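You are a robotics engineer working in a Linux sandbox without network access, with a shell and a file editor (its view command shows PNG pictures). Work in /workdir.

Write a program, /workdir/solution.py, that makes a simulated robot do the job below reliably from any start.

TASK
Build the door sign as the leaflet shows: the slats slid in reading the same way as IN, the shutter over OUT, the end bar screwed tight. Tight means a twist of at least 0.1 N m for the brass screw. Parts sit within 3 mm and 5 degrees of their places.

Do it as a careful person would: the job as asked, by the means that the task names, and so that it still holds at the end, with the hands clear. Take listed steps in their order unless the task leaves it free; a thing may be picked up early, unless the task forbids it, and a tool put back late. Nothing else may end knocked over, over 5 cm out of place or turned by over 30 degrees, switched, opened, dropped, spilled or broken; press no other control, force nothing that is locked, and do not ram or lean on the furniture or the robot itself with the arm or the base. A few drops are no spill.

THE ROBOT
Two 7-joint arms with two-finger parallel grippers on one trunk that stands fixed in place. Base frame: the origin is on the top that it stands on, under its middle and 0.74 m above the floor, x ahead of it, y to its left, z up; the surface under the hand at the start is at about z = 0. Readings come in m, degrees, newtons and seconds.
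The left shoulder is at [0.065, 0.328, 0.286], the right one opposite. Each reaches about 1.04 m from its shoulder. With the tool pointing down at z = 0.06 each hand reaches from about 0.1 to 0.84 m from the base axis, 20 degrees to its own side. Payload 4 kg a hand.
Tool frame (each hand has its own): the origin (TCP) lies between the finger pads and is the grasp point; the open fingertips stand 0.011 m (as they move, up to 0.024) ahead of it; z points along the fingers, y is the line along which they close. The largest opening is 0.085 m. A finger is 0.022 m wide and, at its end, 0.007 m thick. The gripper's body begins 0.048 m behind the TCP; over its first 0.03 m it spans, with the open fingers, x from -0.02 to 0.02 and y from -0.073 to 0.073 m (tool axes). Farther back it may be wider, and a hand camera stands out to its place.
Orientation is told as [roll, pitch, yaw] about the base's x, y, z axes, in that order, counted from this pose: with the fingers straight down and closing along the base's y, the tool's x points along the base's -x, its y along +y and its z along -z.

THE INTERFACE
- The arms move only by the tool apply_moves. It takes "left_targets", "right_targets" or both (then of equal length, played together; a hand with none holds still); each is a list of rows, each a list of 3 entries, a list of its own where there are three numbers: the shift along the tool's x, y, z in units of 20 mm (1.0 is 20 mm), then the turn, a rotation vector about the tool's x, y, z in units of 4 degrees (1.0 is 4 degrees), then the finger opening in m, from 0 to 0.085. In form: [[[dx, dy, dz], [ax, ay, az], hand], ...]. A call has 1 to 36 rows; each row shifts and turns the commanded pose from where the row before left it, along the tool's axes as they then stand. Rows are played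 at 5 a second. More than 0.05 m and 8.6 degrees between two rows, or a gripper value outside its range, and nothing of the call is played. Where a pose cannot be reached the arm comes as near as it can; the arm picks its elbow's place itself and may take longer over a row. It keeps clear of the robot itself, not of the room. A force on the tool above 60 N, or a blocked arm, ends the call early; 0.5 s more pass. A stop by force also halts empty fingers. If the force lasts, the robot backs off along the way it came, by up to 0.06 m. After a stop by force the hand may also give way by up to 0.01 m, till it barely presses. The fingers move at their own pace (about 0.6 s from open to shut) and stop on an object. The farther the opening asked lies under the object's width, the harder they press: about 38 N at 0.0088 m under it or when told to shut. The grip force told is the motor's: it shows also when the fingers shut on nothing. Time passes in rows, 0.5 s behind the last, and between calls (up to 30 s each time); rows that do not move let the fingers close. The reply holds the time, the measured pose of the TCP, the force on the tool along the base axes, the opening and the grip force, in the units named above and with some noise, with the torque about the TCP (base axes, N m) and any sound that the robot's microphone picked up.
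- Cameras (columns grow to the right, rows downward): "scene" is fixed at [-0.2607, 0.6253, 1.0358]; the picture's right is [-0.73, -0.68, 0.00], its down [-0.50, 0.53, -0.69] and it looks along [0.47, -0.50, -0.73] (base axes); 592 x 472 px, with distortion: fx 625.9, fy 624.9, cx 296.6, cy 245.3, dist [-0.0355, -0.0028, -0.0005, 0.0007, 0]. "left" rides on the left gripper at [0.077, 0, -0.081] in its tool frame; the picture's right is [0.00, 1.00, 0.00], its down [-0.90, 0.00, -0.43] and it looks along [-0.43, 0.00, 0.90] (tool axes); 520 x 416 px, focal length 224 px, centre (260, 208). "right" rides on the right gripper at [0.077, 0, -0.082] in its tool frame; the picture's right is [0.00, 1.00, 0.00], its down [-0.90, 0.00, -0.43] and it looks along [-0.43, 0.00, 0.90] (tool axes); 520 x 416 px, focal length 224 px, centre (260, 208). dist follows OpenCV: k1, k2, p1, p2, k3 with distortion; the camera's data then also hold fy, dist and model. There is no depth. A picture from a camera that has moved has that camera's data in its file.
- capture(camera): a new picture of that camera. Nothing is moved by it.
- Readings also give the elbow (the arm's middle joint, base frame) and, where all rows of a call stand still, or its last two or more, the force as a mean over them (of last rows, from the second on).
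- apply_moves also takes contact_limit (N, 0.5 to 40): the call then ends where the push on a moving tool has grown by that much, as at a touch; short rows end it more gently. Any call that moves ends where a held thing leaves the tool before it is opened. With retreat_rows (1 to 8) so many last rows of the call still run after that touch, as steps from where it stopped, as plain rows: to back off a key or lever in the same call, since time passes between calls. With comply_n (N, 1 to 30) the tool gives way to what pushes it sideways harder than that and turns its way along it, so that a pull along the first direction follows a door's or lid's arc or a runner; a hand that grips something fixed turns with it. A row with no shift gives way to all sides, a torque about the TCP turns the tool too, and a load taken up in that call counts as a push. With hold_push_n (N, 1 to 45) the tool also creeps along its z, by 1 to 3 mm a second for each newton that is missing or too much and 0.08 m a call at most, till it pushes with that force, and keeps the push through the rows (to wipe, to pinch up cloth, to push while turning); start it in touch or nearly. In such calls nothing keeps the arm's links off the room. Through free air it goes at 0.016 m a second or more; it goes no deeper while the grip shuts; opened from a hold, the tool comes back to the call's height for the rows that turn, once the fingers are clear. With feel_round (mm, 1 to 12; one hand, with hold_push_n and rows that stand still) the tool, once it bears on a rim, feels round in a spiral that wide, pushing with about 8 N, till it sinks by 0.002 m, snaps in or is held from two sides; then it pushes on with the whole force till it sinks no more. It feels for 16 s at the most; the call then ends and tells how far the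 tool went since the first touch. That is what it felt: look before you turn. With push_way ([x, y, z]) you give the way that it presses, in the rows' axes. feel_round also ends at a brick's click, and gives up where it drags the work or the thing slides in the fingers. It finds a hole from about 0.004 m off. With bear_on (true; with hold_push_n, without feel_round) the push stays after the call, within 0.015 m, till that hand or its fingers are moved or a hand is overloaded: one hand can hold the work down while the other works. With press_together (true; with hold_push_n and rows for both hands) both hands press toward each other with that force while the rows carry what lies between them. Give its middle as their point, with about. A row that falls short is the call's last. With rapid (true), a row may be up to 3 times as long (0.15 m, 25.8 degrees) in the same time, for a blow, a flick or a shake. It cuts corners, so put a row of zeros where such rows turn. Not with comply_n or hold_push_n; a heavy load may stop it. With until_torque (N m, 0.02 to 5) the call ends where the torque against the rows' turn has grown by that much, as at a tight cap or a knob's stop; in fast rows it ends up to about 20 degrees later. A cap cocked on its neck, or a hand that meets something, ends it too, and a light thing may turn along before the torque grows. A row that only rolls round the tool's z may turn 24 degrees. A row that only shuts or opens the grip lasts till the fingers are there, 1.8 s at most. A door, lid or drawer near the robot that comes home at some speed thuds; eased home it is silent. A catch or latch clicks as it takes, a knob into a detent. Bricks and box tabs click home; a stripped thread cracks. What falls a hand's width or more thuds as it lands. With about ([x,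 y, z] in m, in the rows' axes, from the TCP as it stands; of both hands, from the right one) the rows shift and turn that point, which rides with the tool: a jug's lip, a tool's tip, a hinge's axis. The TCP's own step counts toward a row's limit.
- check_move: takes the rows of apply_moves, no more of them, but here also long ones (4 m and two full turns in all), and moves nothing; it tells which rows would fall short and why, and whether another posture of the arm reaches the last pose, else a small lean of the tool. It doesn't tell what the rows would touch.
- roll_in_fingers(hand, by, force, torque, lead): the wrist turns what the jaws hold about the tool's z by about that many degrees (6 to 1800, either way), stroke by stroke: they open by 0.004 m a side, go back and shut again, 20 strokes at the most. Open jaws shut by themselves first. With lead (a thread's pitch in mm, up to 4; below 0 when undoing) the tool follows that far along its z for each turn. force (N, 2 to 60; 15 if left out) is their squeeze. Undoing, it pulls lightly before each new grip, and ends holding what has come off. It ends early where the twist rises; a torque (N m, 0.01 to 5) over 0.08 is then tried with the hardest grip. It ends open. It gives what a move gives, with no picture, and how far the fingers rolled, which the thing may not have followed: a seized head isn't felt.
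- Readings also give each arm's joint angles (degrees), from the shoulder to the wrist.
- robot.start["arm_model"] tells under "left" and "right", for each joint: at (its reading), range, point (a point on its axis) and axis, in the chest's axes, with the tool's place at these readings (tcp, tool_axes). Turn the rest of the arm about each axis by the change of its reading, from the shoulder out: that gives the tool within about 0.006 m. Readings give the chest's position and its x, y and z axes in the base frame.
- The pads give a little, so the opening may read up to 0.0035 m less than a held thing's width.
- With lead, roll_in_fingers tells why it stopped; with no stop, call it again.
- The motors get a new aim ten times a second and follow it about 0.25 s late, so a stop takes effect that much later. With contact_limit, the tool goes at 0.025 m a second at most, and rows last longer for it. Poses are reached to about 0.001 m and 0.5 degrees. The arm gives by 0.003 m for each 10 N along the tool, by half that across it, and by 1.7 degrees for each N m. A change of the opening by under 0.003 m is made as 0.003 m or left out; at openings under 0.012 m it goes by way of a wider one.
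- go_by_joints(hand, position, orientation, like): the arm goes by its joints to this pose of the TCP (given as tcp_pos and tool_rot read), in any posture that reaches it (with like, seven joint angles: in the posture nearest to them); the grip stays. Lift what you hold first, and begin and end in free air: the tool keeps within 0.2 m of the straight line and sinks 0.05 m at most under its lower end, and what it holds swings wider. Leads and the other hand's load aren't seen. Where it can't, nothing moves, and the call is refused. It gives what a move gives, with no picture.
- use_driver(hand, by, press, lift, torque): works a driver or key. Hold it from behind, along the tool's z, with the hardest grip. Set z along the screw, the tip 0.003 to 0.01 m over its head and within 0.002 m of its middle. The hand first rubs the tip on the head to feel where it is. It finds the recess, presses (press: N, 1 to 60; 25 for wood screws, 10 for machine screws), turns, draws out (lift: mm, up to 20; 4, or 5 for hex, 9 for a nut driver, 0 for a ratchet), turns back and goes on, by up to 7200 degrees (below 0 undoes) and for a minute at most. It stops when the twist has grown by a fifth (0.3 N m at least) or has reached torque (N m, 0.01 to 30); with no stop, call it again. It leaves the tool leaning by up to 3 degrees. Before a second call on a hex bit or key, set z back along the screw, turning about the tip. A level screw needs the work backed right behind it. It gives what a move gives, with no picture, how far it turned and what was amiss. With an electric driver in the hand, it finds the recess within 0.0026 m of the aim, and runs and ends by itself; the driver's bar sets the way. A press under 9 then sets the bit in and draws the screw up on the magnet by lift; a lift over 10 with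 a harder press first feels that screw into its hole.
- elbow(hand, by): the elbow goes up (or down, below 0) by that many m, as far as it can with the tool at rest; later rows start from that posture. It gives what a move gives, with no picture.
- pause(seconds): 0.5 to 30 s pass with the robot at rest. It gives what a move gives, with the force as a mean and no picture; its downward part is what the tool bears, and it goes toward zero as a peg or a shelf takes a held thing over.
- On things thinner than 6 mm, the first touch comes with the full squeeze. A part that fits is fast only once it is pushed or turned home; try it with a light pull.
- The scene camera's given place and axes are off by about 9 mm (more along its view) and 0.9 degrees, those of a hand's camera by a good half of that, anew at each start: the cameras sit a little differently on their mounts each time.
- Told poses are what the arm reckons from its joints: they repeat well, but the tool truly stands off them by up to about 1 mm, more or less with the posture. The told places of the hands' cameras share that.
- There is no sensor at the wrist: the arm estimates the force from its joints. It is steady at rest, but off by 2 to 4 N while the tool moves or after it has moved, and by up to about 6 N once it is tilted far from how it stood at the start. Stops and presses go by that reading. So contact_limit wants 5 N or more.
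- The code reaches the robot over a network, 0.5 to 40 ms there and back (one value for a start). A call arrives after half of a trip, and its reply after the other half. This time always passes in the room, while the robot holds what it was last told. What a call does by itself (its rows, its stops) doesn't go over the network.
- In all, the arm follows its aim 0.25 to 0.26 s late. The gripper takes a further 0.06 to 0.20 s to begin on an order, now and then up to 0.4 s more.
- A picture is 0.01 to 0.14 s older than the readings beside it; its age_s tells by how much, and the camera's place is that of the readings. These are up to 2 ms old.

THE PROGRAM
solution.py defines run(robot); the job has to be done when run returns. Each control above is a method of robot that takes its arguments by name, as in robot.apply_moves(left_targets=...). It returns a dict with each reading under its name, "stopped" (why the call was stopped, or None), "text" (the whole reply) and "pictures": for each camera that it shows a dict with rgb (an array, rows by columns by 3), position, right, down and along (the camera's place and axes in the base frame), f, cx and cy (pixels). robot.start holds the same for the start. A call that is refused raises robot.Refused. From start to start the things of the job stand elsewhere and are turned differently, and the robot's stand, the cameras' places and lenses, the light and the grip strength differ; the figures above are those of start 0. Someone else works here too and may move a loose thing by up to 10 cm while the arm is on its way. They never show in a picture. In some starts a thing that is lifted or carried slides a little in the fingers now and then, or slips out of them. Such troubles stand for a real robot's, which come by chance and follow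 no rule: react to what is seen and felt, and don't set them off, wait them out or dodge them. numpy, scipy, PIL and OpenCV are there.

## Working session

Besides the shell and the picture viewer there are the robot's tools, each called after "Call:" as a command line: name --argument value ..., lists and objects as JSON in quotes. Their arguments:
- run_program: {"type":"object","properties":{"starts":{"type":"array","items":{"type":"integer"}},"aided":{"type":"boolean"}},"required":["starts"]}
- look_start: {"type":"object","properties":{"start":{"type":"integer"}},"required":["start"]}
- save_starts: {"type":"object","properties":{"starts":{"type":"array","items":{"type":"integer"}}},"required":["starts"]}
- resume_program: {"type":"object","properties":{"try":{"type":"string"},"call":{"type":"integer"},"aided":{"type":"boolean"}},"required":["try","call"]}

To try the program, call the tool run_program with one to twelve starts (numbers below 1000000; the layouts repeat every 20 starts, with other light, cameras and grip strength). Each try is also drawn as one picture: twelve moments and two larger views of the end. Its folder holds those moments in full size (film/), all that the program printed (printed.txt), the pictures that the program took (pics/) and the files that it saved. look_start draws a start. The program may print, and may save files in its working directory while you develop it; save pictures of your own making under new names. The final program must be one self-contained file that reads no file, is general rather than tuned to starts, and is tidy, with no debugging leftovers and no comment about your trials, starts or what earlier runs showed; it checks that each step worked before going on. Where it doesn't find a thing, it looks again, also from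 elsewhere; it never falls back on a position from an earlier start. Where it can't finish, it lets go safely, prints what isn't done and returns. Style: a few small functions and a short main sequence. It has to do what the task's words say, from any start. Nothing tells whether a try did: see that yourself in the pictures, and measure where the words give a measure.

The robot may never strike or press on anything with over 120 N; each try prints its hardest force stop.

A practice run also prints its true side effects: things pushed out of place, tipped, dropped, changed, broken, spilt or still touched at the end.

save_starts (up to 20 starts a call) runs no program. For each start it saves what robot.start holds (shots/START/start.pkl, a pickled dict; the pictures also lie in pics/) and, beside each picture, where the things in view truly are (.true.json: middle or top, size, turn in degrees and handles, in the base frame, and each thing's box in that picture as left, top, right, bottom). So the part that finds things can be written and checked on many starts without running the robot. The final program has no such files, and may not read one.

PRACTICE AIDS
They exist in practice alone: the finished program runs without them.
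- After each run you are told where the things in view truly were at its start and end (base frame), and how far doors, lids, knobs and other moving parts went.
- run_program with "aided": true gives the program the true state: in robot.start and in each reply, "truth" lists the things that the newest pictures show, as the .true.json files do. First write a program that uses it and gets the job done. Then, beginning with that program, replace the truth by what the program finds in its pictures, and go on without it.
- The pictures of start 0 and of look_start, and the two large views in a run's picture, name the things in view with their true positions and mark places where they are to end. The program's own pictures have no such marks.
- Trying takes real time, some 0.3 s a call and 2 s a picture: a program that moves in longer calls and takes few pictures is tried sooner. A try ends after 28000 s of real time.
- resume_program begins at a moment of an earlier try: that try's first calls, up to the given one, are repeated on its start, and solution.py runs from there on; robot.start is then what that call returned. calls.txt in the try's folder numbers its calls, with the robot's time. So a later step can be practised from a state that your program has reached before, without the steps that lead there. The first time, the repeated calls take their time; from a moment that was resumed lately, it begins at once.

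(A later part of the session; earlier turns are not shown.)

```bash
cd /workdir; cat dev/p3_bench.py; cat dev/log.py; cat dev/lg.sh
```

```text
# Balls (x, y, z, radius) in the tool's frame that stand for the camera, the knuckles, the body and the wrist.
HAND_SHAPE = np.array([(0.077, 0.03, -0.085, 0.025), (0.077, -0.03, -0.085, 0.025), (0, 0.025, -0.02, 0.016), (0, -0.025, -0.02, 0.016),
                       (0, 0.04, -0.055, 0.025), (0, -0.04, -0.055, 0.025), (0, 0, -0.11, 0.045), (0, 0, -0.2, 0.045), (0, 0, -0.31, 0.06)])
LANE = np.array([(x, y, 0) for x in np.arange(0.125, 0.24, 0.018) for y in np.arange(-0.02, 0.06, 0.018)])


class Bench:
    """Where the bench is free, and where something low or tall stands on it."""

    STEP = 0.004

    def __init__(self, views, things, arms):
        self.things, self.pillars = things, np.array([arm.base for arm in arms] + [(0, 0)])
        self.corner, ticks = things[0].pose[:2, 3] - 0.7, np.arange(0, 1.4, self.STEP)
        taken, odd = (chart(views, colour, frame(*self.corner, 0.008), ticks, ticks) < 0.65 for colour in ("bench", "plain"))
        taken, odd = taken.astype(np.uint8), odd.astype(np.uint8)
        for thing in things:
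            for layer in (taken, odd) if thing.pose is not None else ():
                fill(layer, self.cells(moved(thing.pose, thing.box(0.012))), 0)
        tall = cv2.morphologyEx(odd, cv2.MORPH_OPEN, cv2.getStructuringElement(cv2.MORPH_ELLIPSE, (17, 17)))
        _, labels, stats, _ = cv2.connectedComponentsWithStats(taken | tall)
        taken = (taken | tall) * (stats[labels, cv2.CC_STAT_AREA] > 16)
        self.low, self.tall = ((cv2.distanceTransform(1 - layer, cv2.DIST_L2, 5) - cv2.distanceTransform(layer, cv2.DIST_L2, 5)) * self.STEP
                               for layer in (taken, tall))

    def cells(self, points):
        return (points[..., :2] - self.corner) / self.STEP

    def room(self, points, *ignored):
        """How far rows of points are from anything on the bench."""
        gaps = [thing.distance(points) for thing in self.things if thing.pose is not None and not thing.fitted and thing not in ignored]
        return np.min(gaps + [sample(self.low, self.cells(points))], 0)

    def headroom(self, points):
        """How far rows of points are from tall things, which mostly lean away, and from the robot's pillars."""
        pillars = np.linalg.norm(points[..., None, :2] - self.pillars, axis=-1).min(-1) - 0.05
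        return np.minimum(sample(self.tall, self.cells(points)) + 0.3 * points[..., 2], pillars)

    def effort(self, arm, tool, thing):
        """How awkward it is to hold the thing with the tool at this pose: below 1 it is easy."""
        strain = arm.strain(tool, frame(z=0.06) @ tool)
        if np.isinf(strain):
            return strain
        tips = [(x, side * (thing.width / 2 + 0.009), 0.016, 0.005) for x in (-0.006, 0.006) for side in (1, -1)]
        balls = np.vstack([HAND_SHAPE, tips])
        points = moved(tool, balls[None, :, :3])
        low = np.where(points[..., 2] - balls[:, 3] < 0.02, self.room(points, thing), 1)
        gap = (np.minimum(self.headroom(points), low) - balls[:, 3]).min()
        return strain + 100 * max(0.0, 0.008 - gap) + 500 * max(0.0, -gap)

    def route(self, arm, goal):
        """The bow of a sweep that keeps off tall things and takes a load over few others; also whether those are high."""
        start, end, board, bar, options = arm.polar(arm.aim), arm.polar(goal), self.things[0], self.things[4], []
        shallow = [thing for thing in self.things if thing.pose is not None and thing.high[2] < 0.017 and not thing.raised]
        for out, aside, early in product((0, -0.05, 0.05, -0.1, 0.1, -0.16, 0.16), (0, -8, 8, -16, 16, -28, 28), (0, -0.25, 0.25)):
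            bow = np.array([out, aside, 0, early * (end - start)[3], 0])
            poses = arm.sweep(goal, 0.04, bow)
            radii = np.linalg.norm(poses[:, :2, 3] - arm.base, axis=1)
            tight = np.maximum(0.015 + HAND_SHAPE[:, 3] - self.headroom(moved(poses, HAND_SHAPE[:, :3])), 0).max(1)
            cost, high = 100 * tight.sum() + 1000 * (radii.min() < min(0.25, start[0], end[0]) - 0.001 or radii.max() > 0.73), False
            if arm.load:
                rim = moved(poses @ arm.held, arm.load.rim())
                tracks = (board.distance(rim) < 0.008) & (moved(np.linalg.inv(board.pose), rim)[..., 0] < (0.083 if bar.fitted else 0.064))
                high = (tracks | (self.room(rim, arm.load, board, *shallow) < 0.005)).any()
                over = tracks.any(1).sum() * 2 + (self.room(rim, arm.load, board) < 0.008).any(1).sum() + (board.distance(rim) < 0).any(1).sum()
                cost += 2 * over + 5 * high + 500 * np.maximum(0.01 - self.headroom(rim), 0).max(1).sum()
            if cost == 0 and not options:
                return bow, high
            options.append((cost + len(poses) + 10 * abs(out) + abs(aside) / 20 + abs(early), bow, high))
        return min(options, key=lambda option: option[0])[1:]

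    def spots(self, thing):
        """Poses where the thing could lie with room round it, nearest first."""
        board, ticks = self.things[0], np.arange(-0.39, 0.4, 0.03)
        poses = np.array([frame(*board.pose[:2, 3] + (x, y), 0, yaw) for x in ticks for y in ticks for yaw in range(0, 360, 30)])
        room = self.room(moved(poses, thing.rim()), thing).min(1)
        lane = np.linalg.norm(poses[:, None, :2, 3] - moved(board.pose, LANE)[:, :2], axis=-1).min(1) * (1 if thing.top > 0.012 else np.inf)
        rank = np.linalg.norm(poses[:, :2, 3] - thing.pose[:2, 3], axis=1) - 5 * np.minimum(room, 0.05) - 3 * np.minimum(lane, 0.08)
        return [poses[i] for i in np.argsort(rank) if room[i] > 0.02]

    def board_moves(self, arms):
        """Shifts and turns of the board, the best first, after which slats can be slid in and an arm reaches everything."""
        board, ticks = self.things[0], np.arange(-0.24, 0.25, 0.02)
        moves = np.array([(x, y, 0, turn) for x in ticks for y in ticks for turn in range(-180, 180, 15)])
        cost = np.hypot(np.linalg.norm(moves[:, :2], axis=1), moves[:, 3] / 600)
        cost += 0.05 * (cost > 0.001)
        allowed = np.minimum(self.room(moved(board.pose, board.rim()[None]), board), 0.012)
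        for share in np.linspace(0.1, 1, 10):
            poses = board.pose @ np.array([frame(*move * share) for move in moves])
            cost += 20 * np.maximum(allowed - self.room(moved(poses, board.rim()), board), 0).max(1)
        flat = [thing for thing in self.things if thing.high[2] < 0.013]
        cost += 100 * np.maximum(0.01 - self.room(moved(poses, LANE), board, *flat).min(1), 0)
        work = moved(poses, [(x, y, 0.1) for x, y in ((-0.01, -TRACK), (HOLE, 0), (0.15, TRACK), (0.21, 0), (0.21, TRACK))])
        cost += 20 * np.maximum(0.1 - self.headroom(work).min(1), 0)
        reach = []
        for arm in arms:
            out = work[..., :2] - arm.base
            radii = np.linalg.norm(out, axis=-1)
            facing_base = (out * poses[:, None, :2, 0]).sum(-1) / radii
            reach.append(20 * np.maximum(abs(radii - 0.475) - 0.213, 0).max(1) + np.maximum(facing_base[:, 2:] - 0.8, 0).max(1))
        cost += np.min(reach, 0)
        return moves[np.argsort(cost)], np.sort(cost)


import builtins, pickle, time, traceback
_L = open('log.txt', 'w'); _T = {}; _N = [0]; _D = [0]; _V = []; _H = []; _NOW = [0]
_NAMES = {'board': 'door sign board', 'screw': 'brass screw'}
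def log(*a): builtins.print('%4d %4.0f' % (_N[0], _NOW[0]), ' ' * _D[0], *a, file=_L, flush=True)
def _p(p): return '(%.1f,%.1f,%.1f,%.1f%s)' % (*p[:3, 3] * 1e3, heading(p), ' p%.0f' % np.degrees(np.arcsin(p[2, 0])) if abs(p[2, 0]) > .02 else '')
def _s(x):
    if isinstance(x, (Thing,)): return x.name
    if isinstance(x, Arm): return x.side[0].upper()
    if isinstance(x, View): return 'v%d' % x.n
    if isinstance(x, Hands): return ''
    if isinstance(x, np.ndarray): return _p(x) if x.shape == (4, 4) else str(np.round(x, 3).tolist())
    if isinstance(x, (float, np.floating)): return '%.4g' % x
    if isinstance(x, (list, tuple)): return '[' + ','.join(map(_s, x)) + ']' if len(x) < 5 else '[%d]' % len(x)
    return str(x)
def _true(th):
    t = _T.get(_NAMES.get(th.name, th.name))
    if t: return frame(*t['centre'], t['yaw'] + (90 if th.name == 'end bar' else 0))
def _err(th):
    T = _true(th)
    if T is None or th.pose is None: return '' if th.pose is None else _p(th.pose)
    d = np.linalg.inv(th.pose @ frame(.011 * (th.top < .005))) @ T
    return _p(th.pose) + ' true' + _p(d) + (' standing' if th.top > .02 else '') + ' tilt%s' % _T[_NAMES.get(th.name, th.name)].get('tilt')
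def _wrap(owner, name, enter=True, extra=None):
    f = getattr(owner, name) if owner else globals()[name]
    def g(*a, **k):
        head = name + ' ' + ' '.join(_s(x) for x in a)
        if enter: log(head)
        _D[0] += 1
        try: r = f(*a, **k)
        finally: _D[0] -= 1
        if r is not None or extra: log(name if enter else head, '->', _s(r), extra(*a) if extra else '')
        return r
    setattr(owner, name, g) if owner else globals().__setitem__(name, g)
def _inboard():
    B = _true(_H[0].board)
    return '' if B is None else ' '.join(th.name[:2] + _p(np.linalg.inv(frame(*B[:2, 3], 0, heading(B))) @ _true(th)) for th in _H[0].things[1:] if _true(th) is not None and np.linalg.norm((_true(th) - B)[:2, 3]) < .17)
def _heldtrue(h, arm, v):
    T = _true(arm.load); P = arm.pose @ arm.held
    return (_s([screw_length(v) * 1e3, screw_length(arm.reference) * 1e3]) if arm.load.name == 'screw' else '') + str(np.round(creep(arm.reference, v, arm.load, arm.held), 2).tolist()) + ('' if T is None else ' true' + _p(np.linalg.inv(P) @ T) + ' tilt %s' % _T[_NAMES.get(arm.load.name, arm.load.name)].get('tilt'))
for _n in ('survey', 'find', 'pick', 'carry', 'lower', 'put_aside', 'fetch', 'feel', 'clear_lane'): _wrap(Hands, _n)
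_wrap(Hands, 'inspect', False, lambda *a: _inboard())
_wrap(Hands, 'calibrate', True, lambda h, a: _s(a.mount * 1e3) + _err(h.board))
_wrap(Hands, 'locate', False, lambda h, v, th, *a: _err(th))
_wrap(Hands, 'confirm', False, lambda h, v, th: 's%.2f ' % _SH[-1] + _err(th))
_wrap(Hands, 'follow', False, lambda h, v: 's%.2f ' % max(_SH[-8:]) + _err(h.board))
_wrap(Hands, 'steady', False, _heldtrue)
_wrap(Hands, 'detour', False)
_route = Bench.route
def _route2(b, arm, goal):
    r = _route(b, arm, goal)
    if r[0].any() or r[1]: log('route', _s(r))
    return r
Bench.route = _route2
for _n in ('start_in_track', 'push_home', 'set_bar', 'stand_screw', 'tighten', 'roll_down', 'twist'): _wrap(None, _n)
_hole = hole
def hole(v, p):
    r = _hole(v, p); log('hole', _s(v), None if r is None else _s(r * 1e3)); return r
_SH = []; _refine = refine
def refine(*a, **k):
    r = _refine(*a, **k); _SH.append(r[1]); return r
_look = Hands.look
def _look2(h, arm):
    v = _look(h, arm); v.n = _N[0]
    _V.append(dict(n=v.n, side=arm.side, pose=arm.pose, width=arm.width, mount=arm.mount, lever=arm.lever, held=arm.held, load=arm.load and arm.load.name, truth=dict(_T), poses={t.name: t.pose for t in h.things}))
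    pickle.dump(_V, open('views.pkl', 'wb')); return v
Hands.look = _look2
_init = Hands.__init__
def _init2(h, robot): _init(h, robot); _H.append(h)
Hands.__init__ = _init2
_play = Arm.play
def _play2(arm, poses, **k):
    n0 = _N[0]; r = _play(arm, poses, **k)
    if _N[0] - n0 > -(-len(poses) // 36) and r: log('settled', _s((arm.pose - arm.aim)[:3, 3] * 1e3))
    if not r: log('!', arm.side[0], 'wanted', _p(poses[-1]), 'at', _p(arm.pose), 'w%.1f' % (arm.width * 1e3), arm.stopped, np.round(arm.reply[arm.side + '_joint angles']).astype(int).tolist() if not arm.stopped else '')
    return r
Arm.play = _play2
class _Robot:
    def __init__(self, robot): self.r, self.start, self.Refused = robot, robot.start, robot.Refused
    def __getattr__(self, name):
        def call(**k):
            r = getattr(self.r, name)(**k); _N[0] += 1; _NOW[0] = r.get('time', _NOW[0])
            for t in r.get('truth') or (): _T[t['name']] = t
            if name == 'roll_in_fingers': log('roll', r.get('fingers rolled'), 'xyz', r[k['hand'] + '_tcp_pos'], 'q7', r[k['hand'] + '_joint angles'][6], r['stopped'] or '', *[l for l in r['text'].split('\n') if 'sound' in l][:3])
            return r
        return call
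_run = run
def run(robot):
    for t in robot.start.get('truth') or (): _T[t['name']] = t
    try: _run(_Robot(robot))
    except Exception: log(traceback.format_exc()); raise
    log('END', _inboard())
#!/bin/bash
# lg.sh RUN from to : compact log
awk -v a=${2:-0} -v b=${3:-99999} '$1>=a && $1<=b' /workdir/runs/$1/log.txt | sed -E 's/; the commanded pose.*//; s/\((right|left) hand\)//; s/-0\.0([,)])/0\1/g; s/\.0([,)])/\1/g; s/the force on the tool changed by as much as was asked/TOUCH/; s/ +/ /g; s/^ //; s/ -> True/ OK/; s/ -> False/ NO/' | cut -c1-${W:-170}
```

```bash
cd /workdir; cat dev/p4_hands.py
```

```text
class Hands:
    """Finding, picking up, carrying and putting down the things of the job."""

    SURVEY = 0.33

    def __init__(self, robot):
        self.robot, self.things = robot, things()
        self.board = self.things[0]
        self.arms = [Arm(robot, "left"), Arm(robot, "right")]
        self.bench = None

    def look(self, arm):
        return View(arm, self.robot.capture(camera=arm.side)["pictures"][arm.side])

    def reach(self, arm, goal, opening=0.085):
        """Takes the empty hand to the goal, the other arm out of the way."""
        for other in self.arms:
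            if other is not arm:
                other.park()
        arm.unpark(goal)
        arm.rise(min(goal[2, 3], 0.1))
        arm.opening = opening
        return arm.travel(goal, self.bench.route(arm, goal)[0]) if self.bench else arm.travel(goal)

    def easiest(self, poses, thing=None):
        """The arm and the tool pose that are least awkward, and how awkward they are."""
        options = [(arm, pose, self.bench.effort(arm, pose, thing or self.board)) for arm in self.arms for pose in poses]
        return min(options, key=lambda option: option[2] + 1.2 * option[0].parked)

    def plausible(self, thing, pose, level):
        """Whether a thing can be there: away from the leaflet's drawings and, if raised, resting on something."""
        rim = moved(pose, thing.rim()[None])
        if self.bench is None or thing is self.board:
            return True
        return self.bench.headroom(rim).min() > 0 and (not level or (pose[2, 3] > 0.003 and self.bench.room(rim, thing).min() < 0.005))

    def locate(self, views, thing, centre, radius, least=0.3, fallen=False):
        """Updates the thing's pose from the pictures; tells whether it was there. A fallen one may rest in any way."""
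        others = [other for other in self.things if other is not thing and other.pose is not None]
        fits = [(least, None, thing.posture)]
        for posture, level in product(thing.postures, (0.0, FACE)) if fallen else [(thing.posture, 0.0)]:
            thing.assume(posture)
            taken = [moved(other.pose, other.solids[1] if level and other is self.board else other.box(0.004))
                     for other in others if not (level and thing.text)]
            for score, rough in search(views, thing, centre, radius, level, taken)[:3]:
                for turned in (rough, rough @ frame(0.022, yaw=180)) if thing.top < 0.005 else (rough,):
                    if score > least and self.plausible(thing, turned, 0.0):
                        pose, share = fit(views, thing, turned, level > 0)
                        fits.append((score * share * self.plausible(thing, pose, level), pose, posture))
        _, pose, posture = max(fits, key=lambda option: option[0])
        thing.assume(posture)
        if pose is not None:
            turn = 0 if thing.pose is None else wrap(heading(thing.pose) - heading(pose))
            thing.pose = pose @ frame(yaw=round(turn / thing.symmetry) * thing.symmetry)
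        return pose is not None

    def confirm(self, view, thing):
        """Refines the thing's pose where it still lies about as expected."""
        pose, share = fit([view], thing, thing.pose)
        if share > thing.least:
            thing.pose = pose
        return share > thing.least

    def look_round(self, arm, radius, azimuth, height):
        views = []
        for twist in (0, 60, 120):
            pose = arm.at(radius, azimuth, height, twist * arm.sign)
            if self.bench is None or self.bench.effort(arm, pose, self.board) < 2 and self.reach(arm, pose):
                arm.travel(pose)
                views.append(self.look(arm))
        return views

    def survey(self):
        """Finds the board and the parts, and maps the bench."""
        for arm in self.arms:
            arm.untangle()
        views = [view for arm in self.arms for view in self.look_round(arm, *arm.polar(arm.aim)[:2], self.SURVEY)]
        spare = [(arm, azimuth * arm.sign) for azimuth in (-55, -10) for arm in self.arms]
        while not self.locate(views, self.board, np.array([0.3, 0.0]), 0.85, 0.15):
            if not spare:
                raise Unfinished("the board is not to be found")
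            arm, azimuth = spare.pop(0)
            self.reach(arm, arm.at(0.3, azimuth, self.SURVEY, 0))
            views += self.look_round(arm, 0.3, azimuth, self.SURVEY)
        self.bench = Bench(views, self.things, self.arms)
        for arm in self.arms:
            arm.park()
        self.arms = [arm for arm in self.arms if arm.polar(self.board.pose)[0] < 0.85]
        views = [view for view in views if view.arm in self.arms] + [view for arm in self.arms for view in self.calibrate(arm)]
        for thing in self.things[1:]:
            if not self.locate(views, thing, self.board.pose[:2, 3], 0.55, 0.1):
                self.find(thing)
        self.bench = Bench(views, self.things, self.arms)

    def calibrate(self, arm):
        """Learns how the camera sits on the hand from views of the board."""
        for _ in range(3):
            radius, azimuth = arm.polar(self.board.pose)[:2]
            radius, views = np.clip(radius, 0.28, 0.64), []
            for aside, height, twist in ((0.13, 0.22, 0), (0.03, 0.1, 120), (0, 0.08, 0), (-0.03, 0.1, -120), (-0.13, 0.22, 0)):
                poses = [arm.at(radius, azimuth + np.degrees(aside / radius) * arm.sign, height, t) for t in range(-120, 121, 20)]
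                self.reach(arm, min(poses, key=lambda pose: self.bench.effort(arm, pose, self.board) + abs(arm.polar(pose)[3] - twist) / 100))
                views.append(self.look(arm))
            guesses = [self.board.pose for view in views if self.locate([view], self.board, self.board.pose[:2, 3], 0.15, 0.05)]
            if len(guesses) == len(views):
                pose, share = refine(views, self.board, guesses[2], guesses=guesses)
                if share > 0.65:
                    self.board.pose = pose
                    return views
                arm.mount = np.zeros(6)
        raise Unfinished("the " + arm.side + " camera does not agree with the board")

    def find(self, thing):
        """Searches the bench from several places, beginning where the thing was last."""
        last = (self.board if thing.pose is None else thing).pose[:2, 3]
        spots = sorted((last + (x, y) for x in np.arange(-0.4, 0.5, 0.1) for y in np.arange(-0.4, 0.5, 0.1)), key=lambda s: np.linalg.norm(s - last))
        seen = []
        for spot in spots:
            if any(np.linalg.norm(spot - other) < 0.03 + 0.5 * np.linalg.norm(spot - last) for other in seen):
                continue
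            arm, pose, effort = self.easiest([frame(*spot, 0.2, yaw) @ pointing() for yaw in range(0, 360, 45)], thing)
            views = self.look_round(arm, *arm.polar(pose)[:3]) if effort < 2 else []
            if views:
                seen.append(spot)
                if thing is not self.board:
                    self.follow(views)
                if self.locate(views, thing, spot, 0.25, 0.22, thing is not self.board):
                    return
        raise Unfinished("the " + thing.name + " is not to be found")

    def pick(self, arm, thing, grip):
        """Takes hold of the thing; False if it has moved or was missed, with its pose brought up to date."""
        expected = thing.pose
        if self.reach(arm, frame(z=0.085) @ expected @ grip, 0.06):
            view = self.look(arm)
            if (thing.raised or self.locate([view], thing, expected[:2, 3], 0.13)) and self.confirm(view, thing):
                if np.linalg.norm((thing.pose - expected)[:2, 3]) > 0.015 or thing.pose[:2, 0] @ expected[:2, 0] < 0.9:
                    return False
                if self.close_on(arm, thing, grip):
                    return True
        arm.rise(0.1)
        self.find(thing)
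        return False

    def close_on(self, arm, thing, grip):
        arm.opening = thing.width + 0.014
        arm.slide(frame(z=0.028) @ thing.pose @ grip)
        if not (self.confirm(self.look(arm), thing) and (arm.slide(thing.pose @ grip, 0.005, contact_limit=8) or thing.raised)):
            return False
        if arm.stopped:
            arm.slide(frame(z=0.001) @ arm.aim)
        arm.grip(0.0)
        if abs(arm.width - thing.width + 0.0005) > (0.008 if thing.raised else 0.0025):
            arm.grip(thing.width + 0.014)
            return False
        arm.reference, thing.pose = self.look(arm), arm.squared(thing.pose, grip)
        self.confirm(arm.reference, thing)
        arm.load, arm.held = thing, np.linalg.inv(arm.pose) @ arm.squared(thing.pose, grip)
        return True

    def carry(self, arm, goal):
        """Takes the load gently over the goal, the tool upright; False if it was dropped on the way."""
        radius, azimuth, height, twist, _ = arm.polar(arm.tool_for(goal))
        over = arm.at(np.clip(radius, 0.25, 0.71), azimuth, height, twist)
        bow, high = self.bench.route(arm, over)
        height = max(0.038 if high else 0.026, 0.01 + arm.load.raised * moved(arm.load.pose, arm.load.corners)[:, 2].max())
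        if arm.slide(arm.lifted(arm.aim, height), 0.008):
            arm.play([arm.lifted(pose, height) for pose in [*arm.sweep(over, 0.025, bow), over]])
        return not self.dropped(arm)

    def dropped(self, arm):
        thing = arm.load
        if arm.width > thing.width - 0.003 and "left the tool" not in str(arm.stopped):
            return False
        thing.pose = frame(*arm.pose[:2, 3], 0, heading(thing.pose))
        arm.rise(0.1)
        arm.load = None
        self.find(thing)
        return True

    def steady(self, arm, view):
        """Whether the load sits in the fingers as it did when it was gripped."""
        if arm.load.name == "screw":
            return abs(screw_length(view) - screw_length(arm.reference)) < 0.0011
        shifted = [abs(shift) > 0.9 for shift, match in creep(arm.reference, view, arm.load, arm.held) if match > 0.8]
        return sum(shifted) < min(2, len(shifted))

    def lower(self, arm, spot):
        """Sets the load down at the spot that it hangs over."""
        if arm.slide(frame(z=0.022) @ arm.tool_for(spot), 0.02):
            arm.slide(frame(z=0.0003) @ arm.tool_for(spot), 0.005, contact_limit=6)
        if not self.dropped(arm):
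            arm.load.pose = spot
            arm.release()
            arm.rise(0.1)

    def put_aside(self, arm):
        grip = np.linalg.inv(arm.held)
        spot = min(self.bench.spots(arm.load)[:300], key=lambda spot: max(self.bench.effort(arm, spot @ grip, arm.load), 0.5))
        if self.carry(arm, spot):
            self.lower(arm, spot)

    def plan(self, thing, pose, goals):
        """The least awkward way to take the thing from the pose to one of the goals: effort, arm, grip, goal."""
        options = []
        for arm in self.arms:
            takes, puts = ([(self.bench.effort(arm, base @ tool, thing), arm.polar(base @ tool)[3], tool) for tool in tools]
                           for base, tools in ((pose, thing.grips), (self.board.pose, goals)))
            options += [(take[0] + put[0] + abs(take[1] - put[1]) / 1000 + 0.2 * arm.parked, arm, take[2], put[2]) for take in takes for put in puts]
        return min(options, key=lambda option: option[0])

    def detour(self, thing, goals):
        """The least awkward way to lay the thing where it can be taken to a goal with ease: effort, arm, grip, spot."""
        takes = [(self.bench.effort(arm, thing.pose @ grip, thing) + 0.2 * arm.parked + 5 * abs(grip[0, 3]), arm, grip)
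                 for arm in self.arms for grip in thing.spare_grips]
        best = (np.inf, None, None, None)
        for spot in self.bench.spots(thing)[:800]:
            onward = self.plan(thing, spot, goals)[0]
            for take, arm, grip in takes:
                if take + onward < best[0] - 0.3:
                    effort = take + onward + self.bench.effort(arm, spot @ grip, thing)
                    best = (effort, arm, grip, spot) if effort < best[0] - 0.3 else best
            if best[0] < 0.7 + min(take[0] for take in takes):
                break
        return best

    def fetch(self, thing, goals, hole_level=None):
        """Brings the thing near one of the tool's goals, given in the board's frame; returns the arm and the thing's place."""
        for _ in range(16):
            effort, arm, grip, goal = self.plan(thing, thing.pose, goals)
            effort = np.inf if thing.raised else effort
            detour = self.detour(thing, goals) if effort > 2 else (np.inf,)
            if min(effort, detour[0]) > 6:
                break
            if detour[0] + 1 < effort:
                _, arm, grip, spot = detour
                if self.pick(arm, thing, grip) and self.carry(arm, spot):
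                    self.lower(arm, spot)
            elif self.pick(arm, thing, grip) and self.carry(arm, self.board.pose @ frame(0.02) @ goal @ arm.held):
                view = self.look(arm)
                there = self.confirm(view, self.board)
                if there and self.steady(arm, view):
                    middle = hole(view, self.board.pose @ frame(HOLE, 0, hole_level)) if hole_level else None
                    self.board.pose = self.board.pose @ frame(*() if middle is None else middle)
                    return arm, goal @ np.linalg.inv(grip)
                if not there:
                    self.locate([view], self.board, self.board.pose[:2, 3], 0.13, 0.15)
                self.put_aside(arm)
                if not there:
                    self.inspect(HOLE, 0)
                    self.clear_lane()
        raise Unfinished("the " + thing.name + " could not be brought to the board")

    def inspect(self, x, y):
        """Looks straight down on a point of the board and brings the board's pose up to date."""
        for _ in range(3):
            before = self.board.pose
            arm, pose, _ = self.easiest([before @ frame(x, y, 0.125, yaw) @ frame(-0.077) @ pointing() for yaw in (180, 135, 225, 90, 270, 45, 315, 0)])
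            self.reach(arm, pose)
            view = self.look(arm)
            if not self.follow([view]):
                self.find(self.board)
            if np.linalg.norm(moved(before, [x, y, 0]) - moved(self.board.pose, [x, y, 0])) < 0.02:
                return view
        raise Unfinished("the board keeps moving")

    def follow(self, views):
        """Follows the board where it has been pushed along or turned a little."""
        starts = [frame(shift) for shift in (0, -0.008, -0.016, -0.024, -0.032)] + [frame(HOLE, yaw=turn) @ frame(-HOLE) for turn in (-6, -12, -18)]
        pose, share = max((refine(views, self.board, self.board.pose @ start) for start in starts), key=lambda fit: fit[1])
        if share > 0.55:
            self.board.pose = pose
        return share > 0.55

    def feel(self, highest, rub=False):
        """The height of what lies at the board's hole, felt with the shut fingers, which may rub it about if it stands proud."""
        arm, pose, _ = self.easiest([self.board.pose @ frame(HOLE, 0, fingertip(0), yaw) @ pointing() for yaw in (90, -90)])
        self.reach(arm, frame(z=0.05) @ pose, 0.0)
        arm.slide(frame(z=highest + 0.003) @ pose, 0.015)
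        arm.slide(frame(z=BAR_TOP - 0.004) @ pose, 0.002, contact_limit=6)
        height = arm.pose[2, 3] - fingertip(0)
        if rub and height > BAR_TOP + 0.0015:
            turns = np.arange(0, 4.1 * np.pi, np.pi / 6)
            spiral = (np.array([0.00018 * np.sin(turns), 0.0004 * np.cos(turns)]) * turns).T @ self.board.pose[:2, :2].T
            arm.play([frame(*shift, -0.0016) @ arm.aim for shift in spiral])
        arm.rise(0.07)
        return height

    def clear_lane(self):
        """Drags the board by its inner rails where there is no room or reach to slide the slats in."""
        board = self.board
        for _ in range(0 if any(thing.fitted for thing in self.things) else 6):
            moves, costs = self.bench.board_moves(self.arms)
            if any(cost < costs[0] + 0.06 and abs(move).max() < 1e-6 for move, cost in zip(moves, costs)):
                return
            for move in moves[:100]:
                path = [board.pose @ frame(*move * share) for share in np.linspace(0, 1, int(max(np.hypot(*move[:2]) / 0.01, abs(move[3]) / 3)) + 2)]
                options = [(max(self.bench.effort(arm, pose @ grip, board) for pose in path), arm, grip) for arm in self.arms for grip in board.grips]
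                effort, arm, grip = min(options, key=lambda option: option[0])
                if effort < 2:
                    break
            else:
                return
            if self.pick(arm, board, grip):
                arm.play([arm.tool_for(pose) for pose in path[1:] + path[-1:]])
                board.pose = frame(*(arm.pose @ arm.held)[:2, 3], 0, heading(arm.pose @ arm.held))
                arm.release()
                self.inspect(0, 0)
                if np.linalg.norm((board.pose - path[-1])[:2, 3]) < 0.008:
                    return

    def withdraw(self):
        """Lays down whatever is held and takes the arms clear of the work."""
        for arm in self.arms:
            try:
                if arm.load:
                    self.put_aside(arm)
                arm.park()
            except (Unfinished, self.robot.Refused) as reason:
                print(f"The {arm.side} arm stays where it is: {reason}.")
```

```bash
cd /workdir; cat dev/p5_job.py
```

```text
def nose_depth(board, slat, pose, track):
    """How far the slat's nose lies under the rails of the track; below 0 if it does not."""
    local = np.linalg.inv(board.pose) @ pose
    x, y, z = min(moved(local, [[slat.low[0], 0, 0], [slat.high[0], 0, 0]]), key=lambda end: end[0])
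    return MOUTH - x if abs(y - track) < 0.004 and abs(z - FACE) < 0.005 and abs(local[1, 0]) < 0.1 else -1.0


def start_in_track(hands, slat, track, lift):
    """Sets the slat's nose squarely under the rails and lets go, or else lays the slat aside again."""
    half, board = slat.high[0], hands.board
    depth = min(0.03, half / 2)
    arm, place = hands.fetch(slat, [frame(MOUTH + 0.006 + half, track, FACE + lift) @ slat.grips[0]])
    mouth = arm.tool_for(board.pose @ place)
    if arm.slide(frame(z=0.005) @ mouth, 0.01):
        arm.slide(mouth, 0.002)
    nose = [-half * place[0, 0], 0, 0]
    sag = moved(board.pose @ place, nose) - moved(arm.pose @ arm.held, nose)
    if arm.stopped or sag[2] < -0.0016:
        return hands.put_aside(arm)
    inward = 0.006 + depth
    for _ in range(3):
        arm.slide(frame(*sag) @ arm.tool_for(board.pose @ frame(-inward) @ place), 0.004)
        if hands.dropped(arm):
            return
        view, pose = hands.look(arm), arm.pose @ arm.held
        if not (hands.follow([view]) and hands.steady(arm, view) and nose_depth(board, slat, pose, track) > 0.009):
            arm.slide(frame(z=-0.001) @ arm.aim)
            arm.slide(frame(*board.pose[:2, 0] * (depth + 0.015)) @ arm.aim, 0.004)
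            if not hands.follow([hands.look(arm)]) or nose_depth(board, slat, arm.pose @ arm.held, track) < 0.003:
                hands.put_aside(arm)
                hands.inspect(HOLE, 0)
                return
            break
        if abs(pose[:2, 0] @ board.pose[:2, 1]) < 0.025:
            break
        inward = 0.008 + nose_depth(board, slat, pose, track)
    slat.pose = arm.pose @ arm.held
    arm.release()
    arm.rise(0.06)


def push_home(hands, slat, track, gap):
    """Pushes the slat with the shut fingers over the gap to the closed end, until the bare track begins where it should."""
    home, board = CLOSED_END + 2 * slat.high[0], hands.board
    for _ in range(3):
        arm, start, _ = hands.easiest([board.pose @ frame(home + gap + 0.019, track, FACE + 0.0035 + fingertip(0), yaw) @ pointing() for yaw in (180, 0)])
        hands.reach(arm, frame(z=0.03) @ start, 0.0)
        if arm.slide(start, 0.005, contact_limit=8):
            arm.slide(frame(*board.pose[:2, 0] * -(gap + 0.0105)) @ start, 0.007)
            arm.slide(frame(*board.pose[:2, 0] * 0.005) @ arm.aim)
        view, xs = hands.inspect(home, track), np.arange(home - 0.008, home + 0.008, 0.0005)
        plane = board.pose @ frame(0, track, FACE + 0.007)
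        bare = sum(chart([view], colour, plane, xs, np.arange(-0.007, 0.0071, 0.001)).mean(0) for colour in ("wood", "green"))
        if -0.003 < xs[(bare > 0.5).argmax()] - home < 0.0036:
            return
    raise Unfinished("the " + slat.name + " does not go home")


def slide_in(hands, slat, track):
    for lift in (0.0005, 0.0005, 0.001, 0.0, 0.001, 0.0005):
        start_in_track(hands, slat, track, lift)
        depth = nose_depth(hands.board, slat, slat.pose, track)
        if depth > 0.003:
            slat.fitted, slat.pose = True, None
            return push_home(hands, slat, track, MOUTH - depth - CLOSED_END)
    raise Unfinished("the " + slat.name + " does not enter its track")


def set_bar(hands, bar):
    for _ in range(4):
        arm, place = hands.fetch(bar, [frame(HOLE, 0, FACE - 0.0003, 90) @ grip for grip in bar.grips], POCKET_FLOOR)
        goal = arm.tool_for(hands.board.pose @ place)
        arm.slide(frame(z=0.008) @ goal, 0.01)
        error = (goal - frame(z=-0.008) @ arm.pose)[:3, 3]
        arm.slide(frame(*error[:2] * 0.7) @ goal, 0.002, contact_limit=6)
        if hands.dropped(arm):
            continue
        arm.release()
        if any(abs(hands.feel(0.034, rub=True) - BAR_TOP) < 0.0015 for _ in range(4)):
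            bar.fitted, bar.pose = True, None
            return
        bar.pose = hands.board.pose @ place
        hands.find(bar)
    raise Unfinished("the end bar is not in its pocket")


def stand_screw(hands, screw):
    """Drops the screw into the bar's hole, feeling for it before letting go."""
    offsets = [(0, 0), (2, 0), (-2, 0), (0, 2), (0, -2), (2, 2), (-2, -2), (2, -2), (-2, 2), (4, 0), (-4, 0)]
    for _ in range(5):
        arm, place = hands.fetch(screw, [frame(HOLE, 0, BAR_TOP, yaw) @ SCREW_STANDING @ SCREW_GRIP for yaw in range(90, 271, 30)], BAR_TOP)
        rim = arm.tool_for(hands.board.pose @ place)
        arm.travel(frame(z=0.012) @ rim)
        for offset in offsets:
            aim = frame(*moved(frame(yaw=heading(rim)), [*offset, 0]) / 1000) @ rim
            arm.slide(frame(z=0.003) @ aim, 0.004)
            arm.slide(frame(z=-0.0085) @ aim, 0.002, contact_limit=6)
            entered = arm.pose[2, 3] < rim[2, 3] - 0.005
            if entered or arm.width < screw.width - 0.003:
                break
            arm.slide(frame(z=0.004) @ arm.aim)
        if entered or arm.width < screw.width - 0.003:
            arm.release()
            arm.rise(0.1)
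            hands.inspect(HOLE, 0)
            if 0.029 < hands.feel(0.04) < 0.037:
                screw.fitted, screw.pose = True, None
                return
            screw.pose = hands.board.pose @ frame(HOLE)
            hands.find(screw)
        else:
            hands.put_aside(arm)
    raise Unfinished("the screw is not in its hole")


def straddle(hands):
    """Sets the open fingers on the bar on both sides of the screw's head, clear of the slat's end; returns the arm."""
    for _ in range(3):
        arm, pose, _ = hands.easiest([hands.board.pose @ frame(HOLE + 0.006, 0, BAR_TOP + fingertip(0.02), yaw) @ pointing() for yaw in (0, 180)])
        hands.reach(arm, frame(z=0.03) @ pose, 0.02)
        if arm.slide(frame(z=0.004) @ pose, 0.005, contact_limit=8):
            arm.slide(frame(z=-0.003) @ pose, 0.001, contact_limit=5)
        if abs(arm.pose[2, 3] - pose[2, 3]) < 0.0015:
            return arm
        hands.inspect(HOLE, 0)
    raise Unfinished("the fingers do not get to the screw's head")


def roll_down(hands):
    """Rolls the screw between the fingertips, which pass just above the slats, until it resists or sinks out of their reach."""
    arm, stalls = straddle(hands), 0
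    start = arm.at(*arm.polar(hands.board.pose @ frame(HOLE))[:2], arm.pose[2, 3] + 0.0021, 90)
    arm.slide(frame(z=0.004) @ arm.aim)
    for _ in range(20):
        arm.travel(frame(z=0.001) @ start)
        arm.slide(start)
        arm.note(hands.robot.roll_in_fingers(hand=arm.side, by=180, force=15, torque=0.08))
        arm.aim, stalls = arm.pose, stalls + (arm.reply["fingers rolled"] < 30)
        if stalls == 2:
            break
    hands.inspect(HOLE, 0)


def twist(hands):
    """Turns the head in four short strokes with the hardest grip; tells in how many it withstood the test torque."""
    arm, axis, firm = straddle(hands), hands.board.pose @ frame(HOLE), 0

    def turned(pose, angles):
        return [axis @ frame(yaw=angle) @ np.linalg.inv(axis) @ pose for angle in angles]

    stroke = turned(arm.aim, range(14, -19, -4))
    for _ in range(4):
        arm.slide(frame(z=0.002) @ arm.aim)
        arm.slide(frame(z=0.002) @ stroke[0])
        arm.slide(stroke[0])
        arm.grip(0.0)
        arm.play(stroke[1:], until_torque=TEST_TORQUE)
        if "torque" in str(arm.stopped) and arm.width > 0.009:
            arm.play(turned(arm.aim, (-3, -6)))
            firm += 1
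        arm.grip(0.018)
    hands.inspect(HOLE, 0)
    return firm


def tighten(hands):
    for _ in range(3):
        roll_down(hands)
        firm = [0]
        while len(firm) < 8:
            firm.append(twist(hands))
            if sum(firm[-2:]) >= 7 and hands.feel(0.037) < 0.031:
                return
    raise Unfinished("the screw does not get tight")


def run(robot):
    hands = Hands(robot)
    _, name, hours, shutter, bar, screw = hands.things
    steps = [("find the parts", hands.survey),
             ("make room at the board's mouth", hands.clear_lane),
             ("slide in the name slat", lambda: slide_in(hands, name, TRACK)),
             ("slide in the hours slat", lambda: slide_in(hands, hours, 0.0)),
             ("slide the shutter over OUT", lambda: slide_in(hands, shutter, -TRACK)),
             ("set the end bar", lambda: set_bar(hands, bar)),
             ("put in the screw", lambda: stand_screw(hands, screw)),
             ("tighten the screw", lambda: tighten(hands)),
             ("make sure that the shutter still covers OUT", lambda: push_home(hands, shutter, -TRACK, 0.012))]
    try:
        while steps:
            steps[0][1]()
            steps.pop(0)
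    except (Unfinished, robot.Refused) as reason:
        print(f"Stopped: {reason}. Not done:", ", ".join(what for what, _ in steps))
    hands.withdraw()
```

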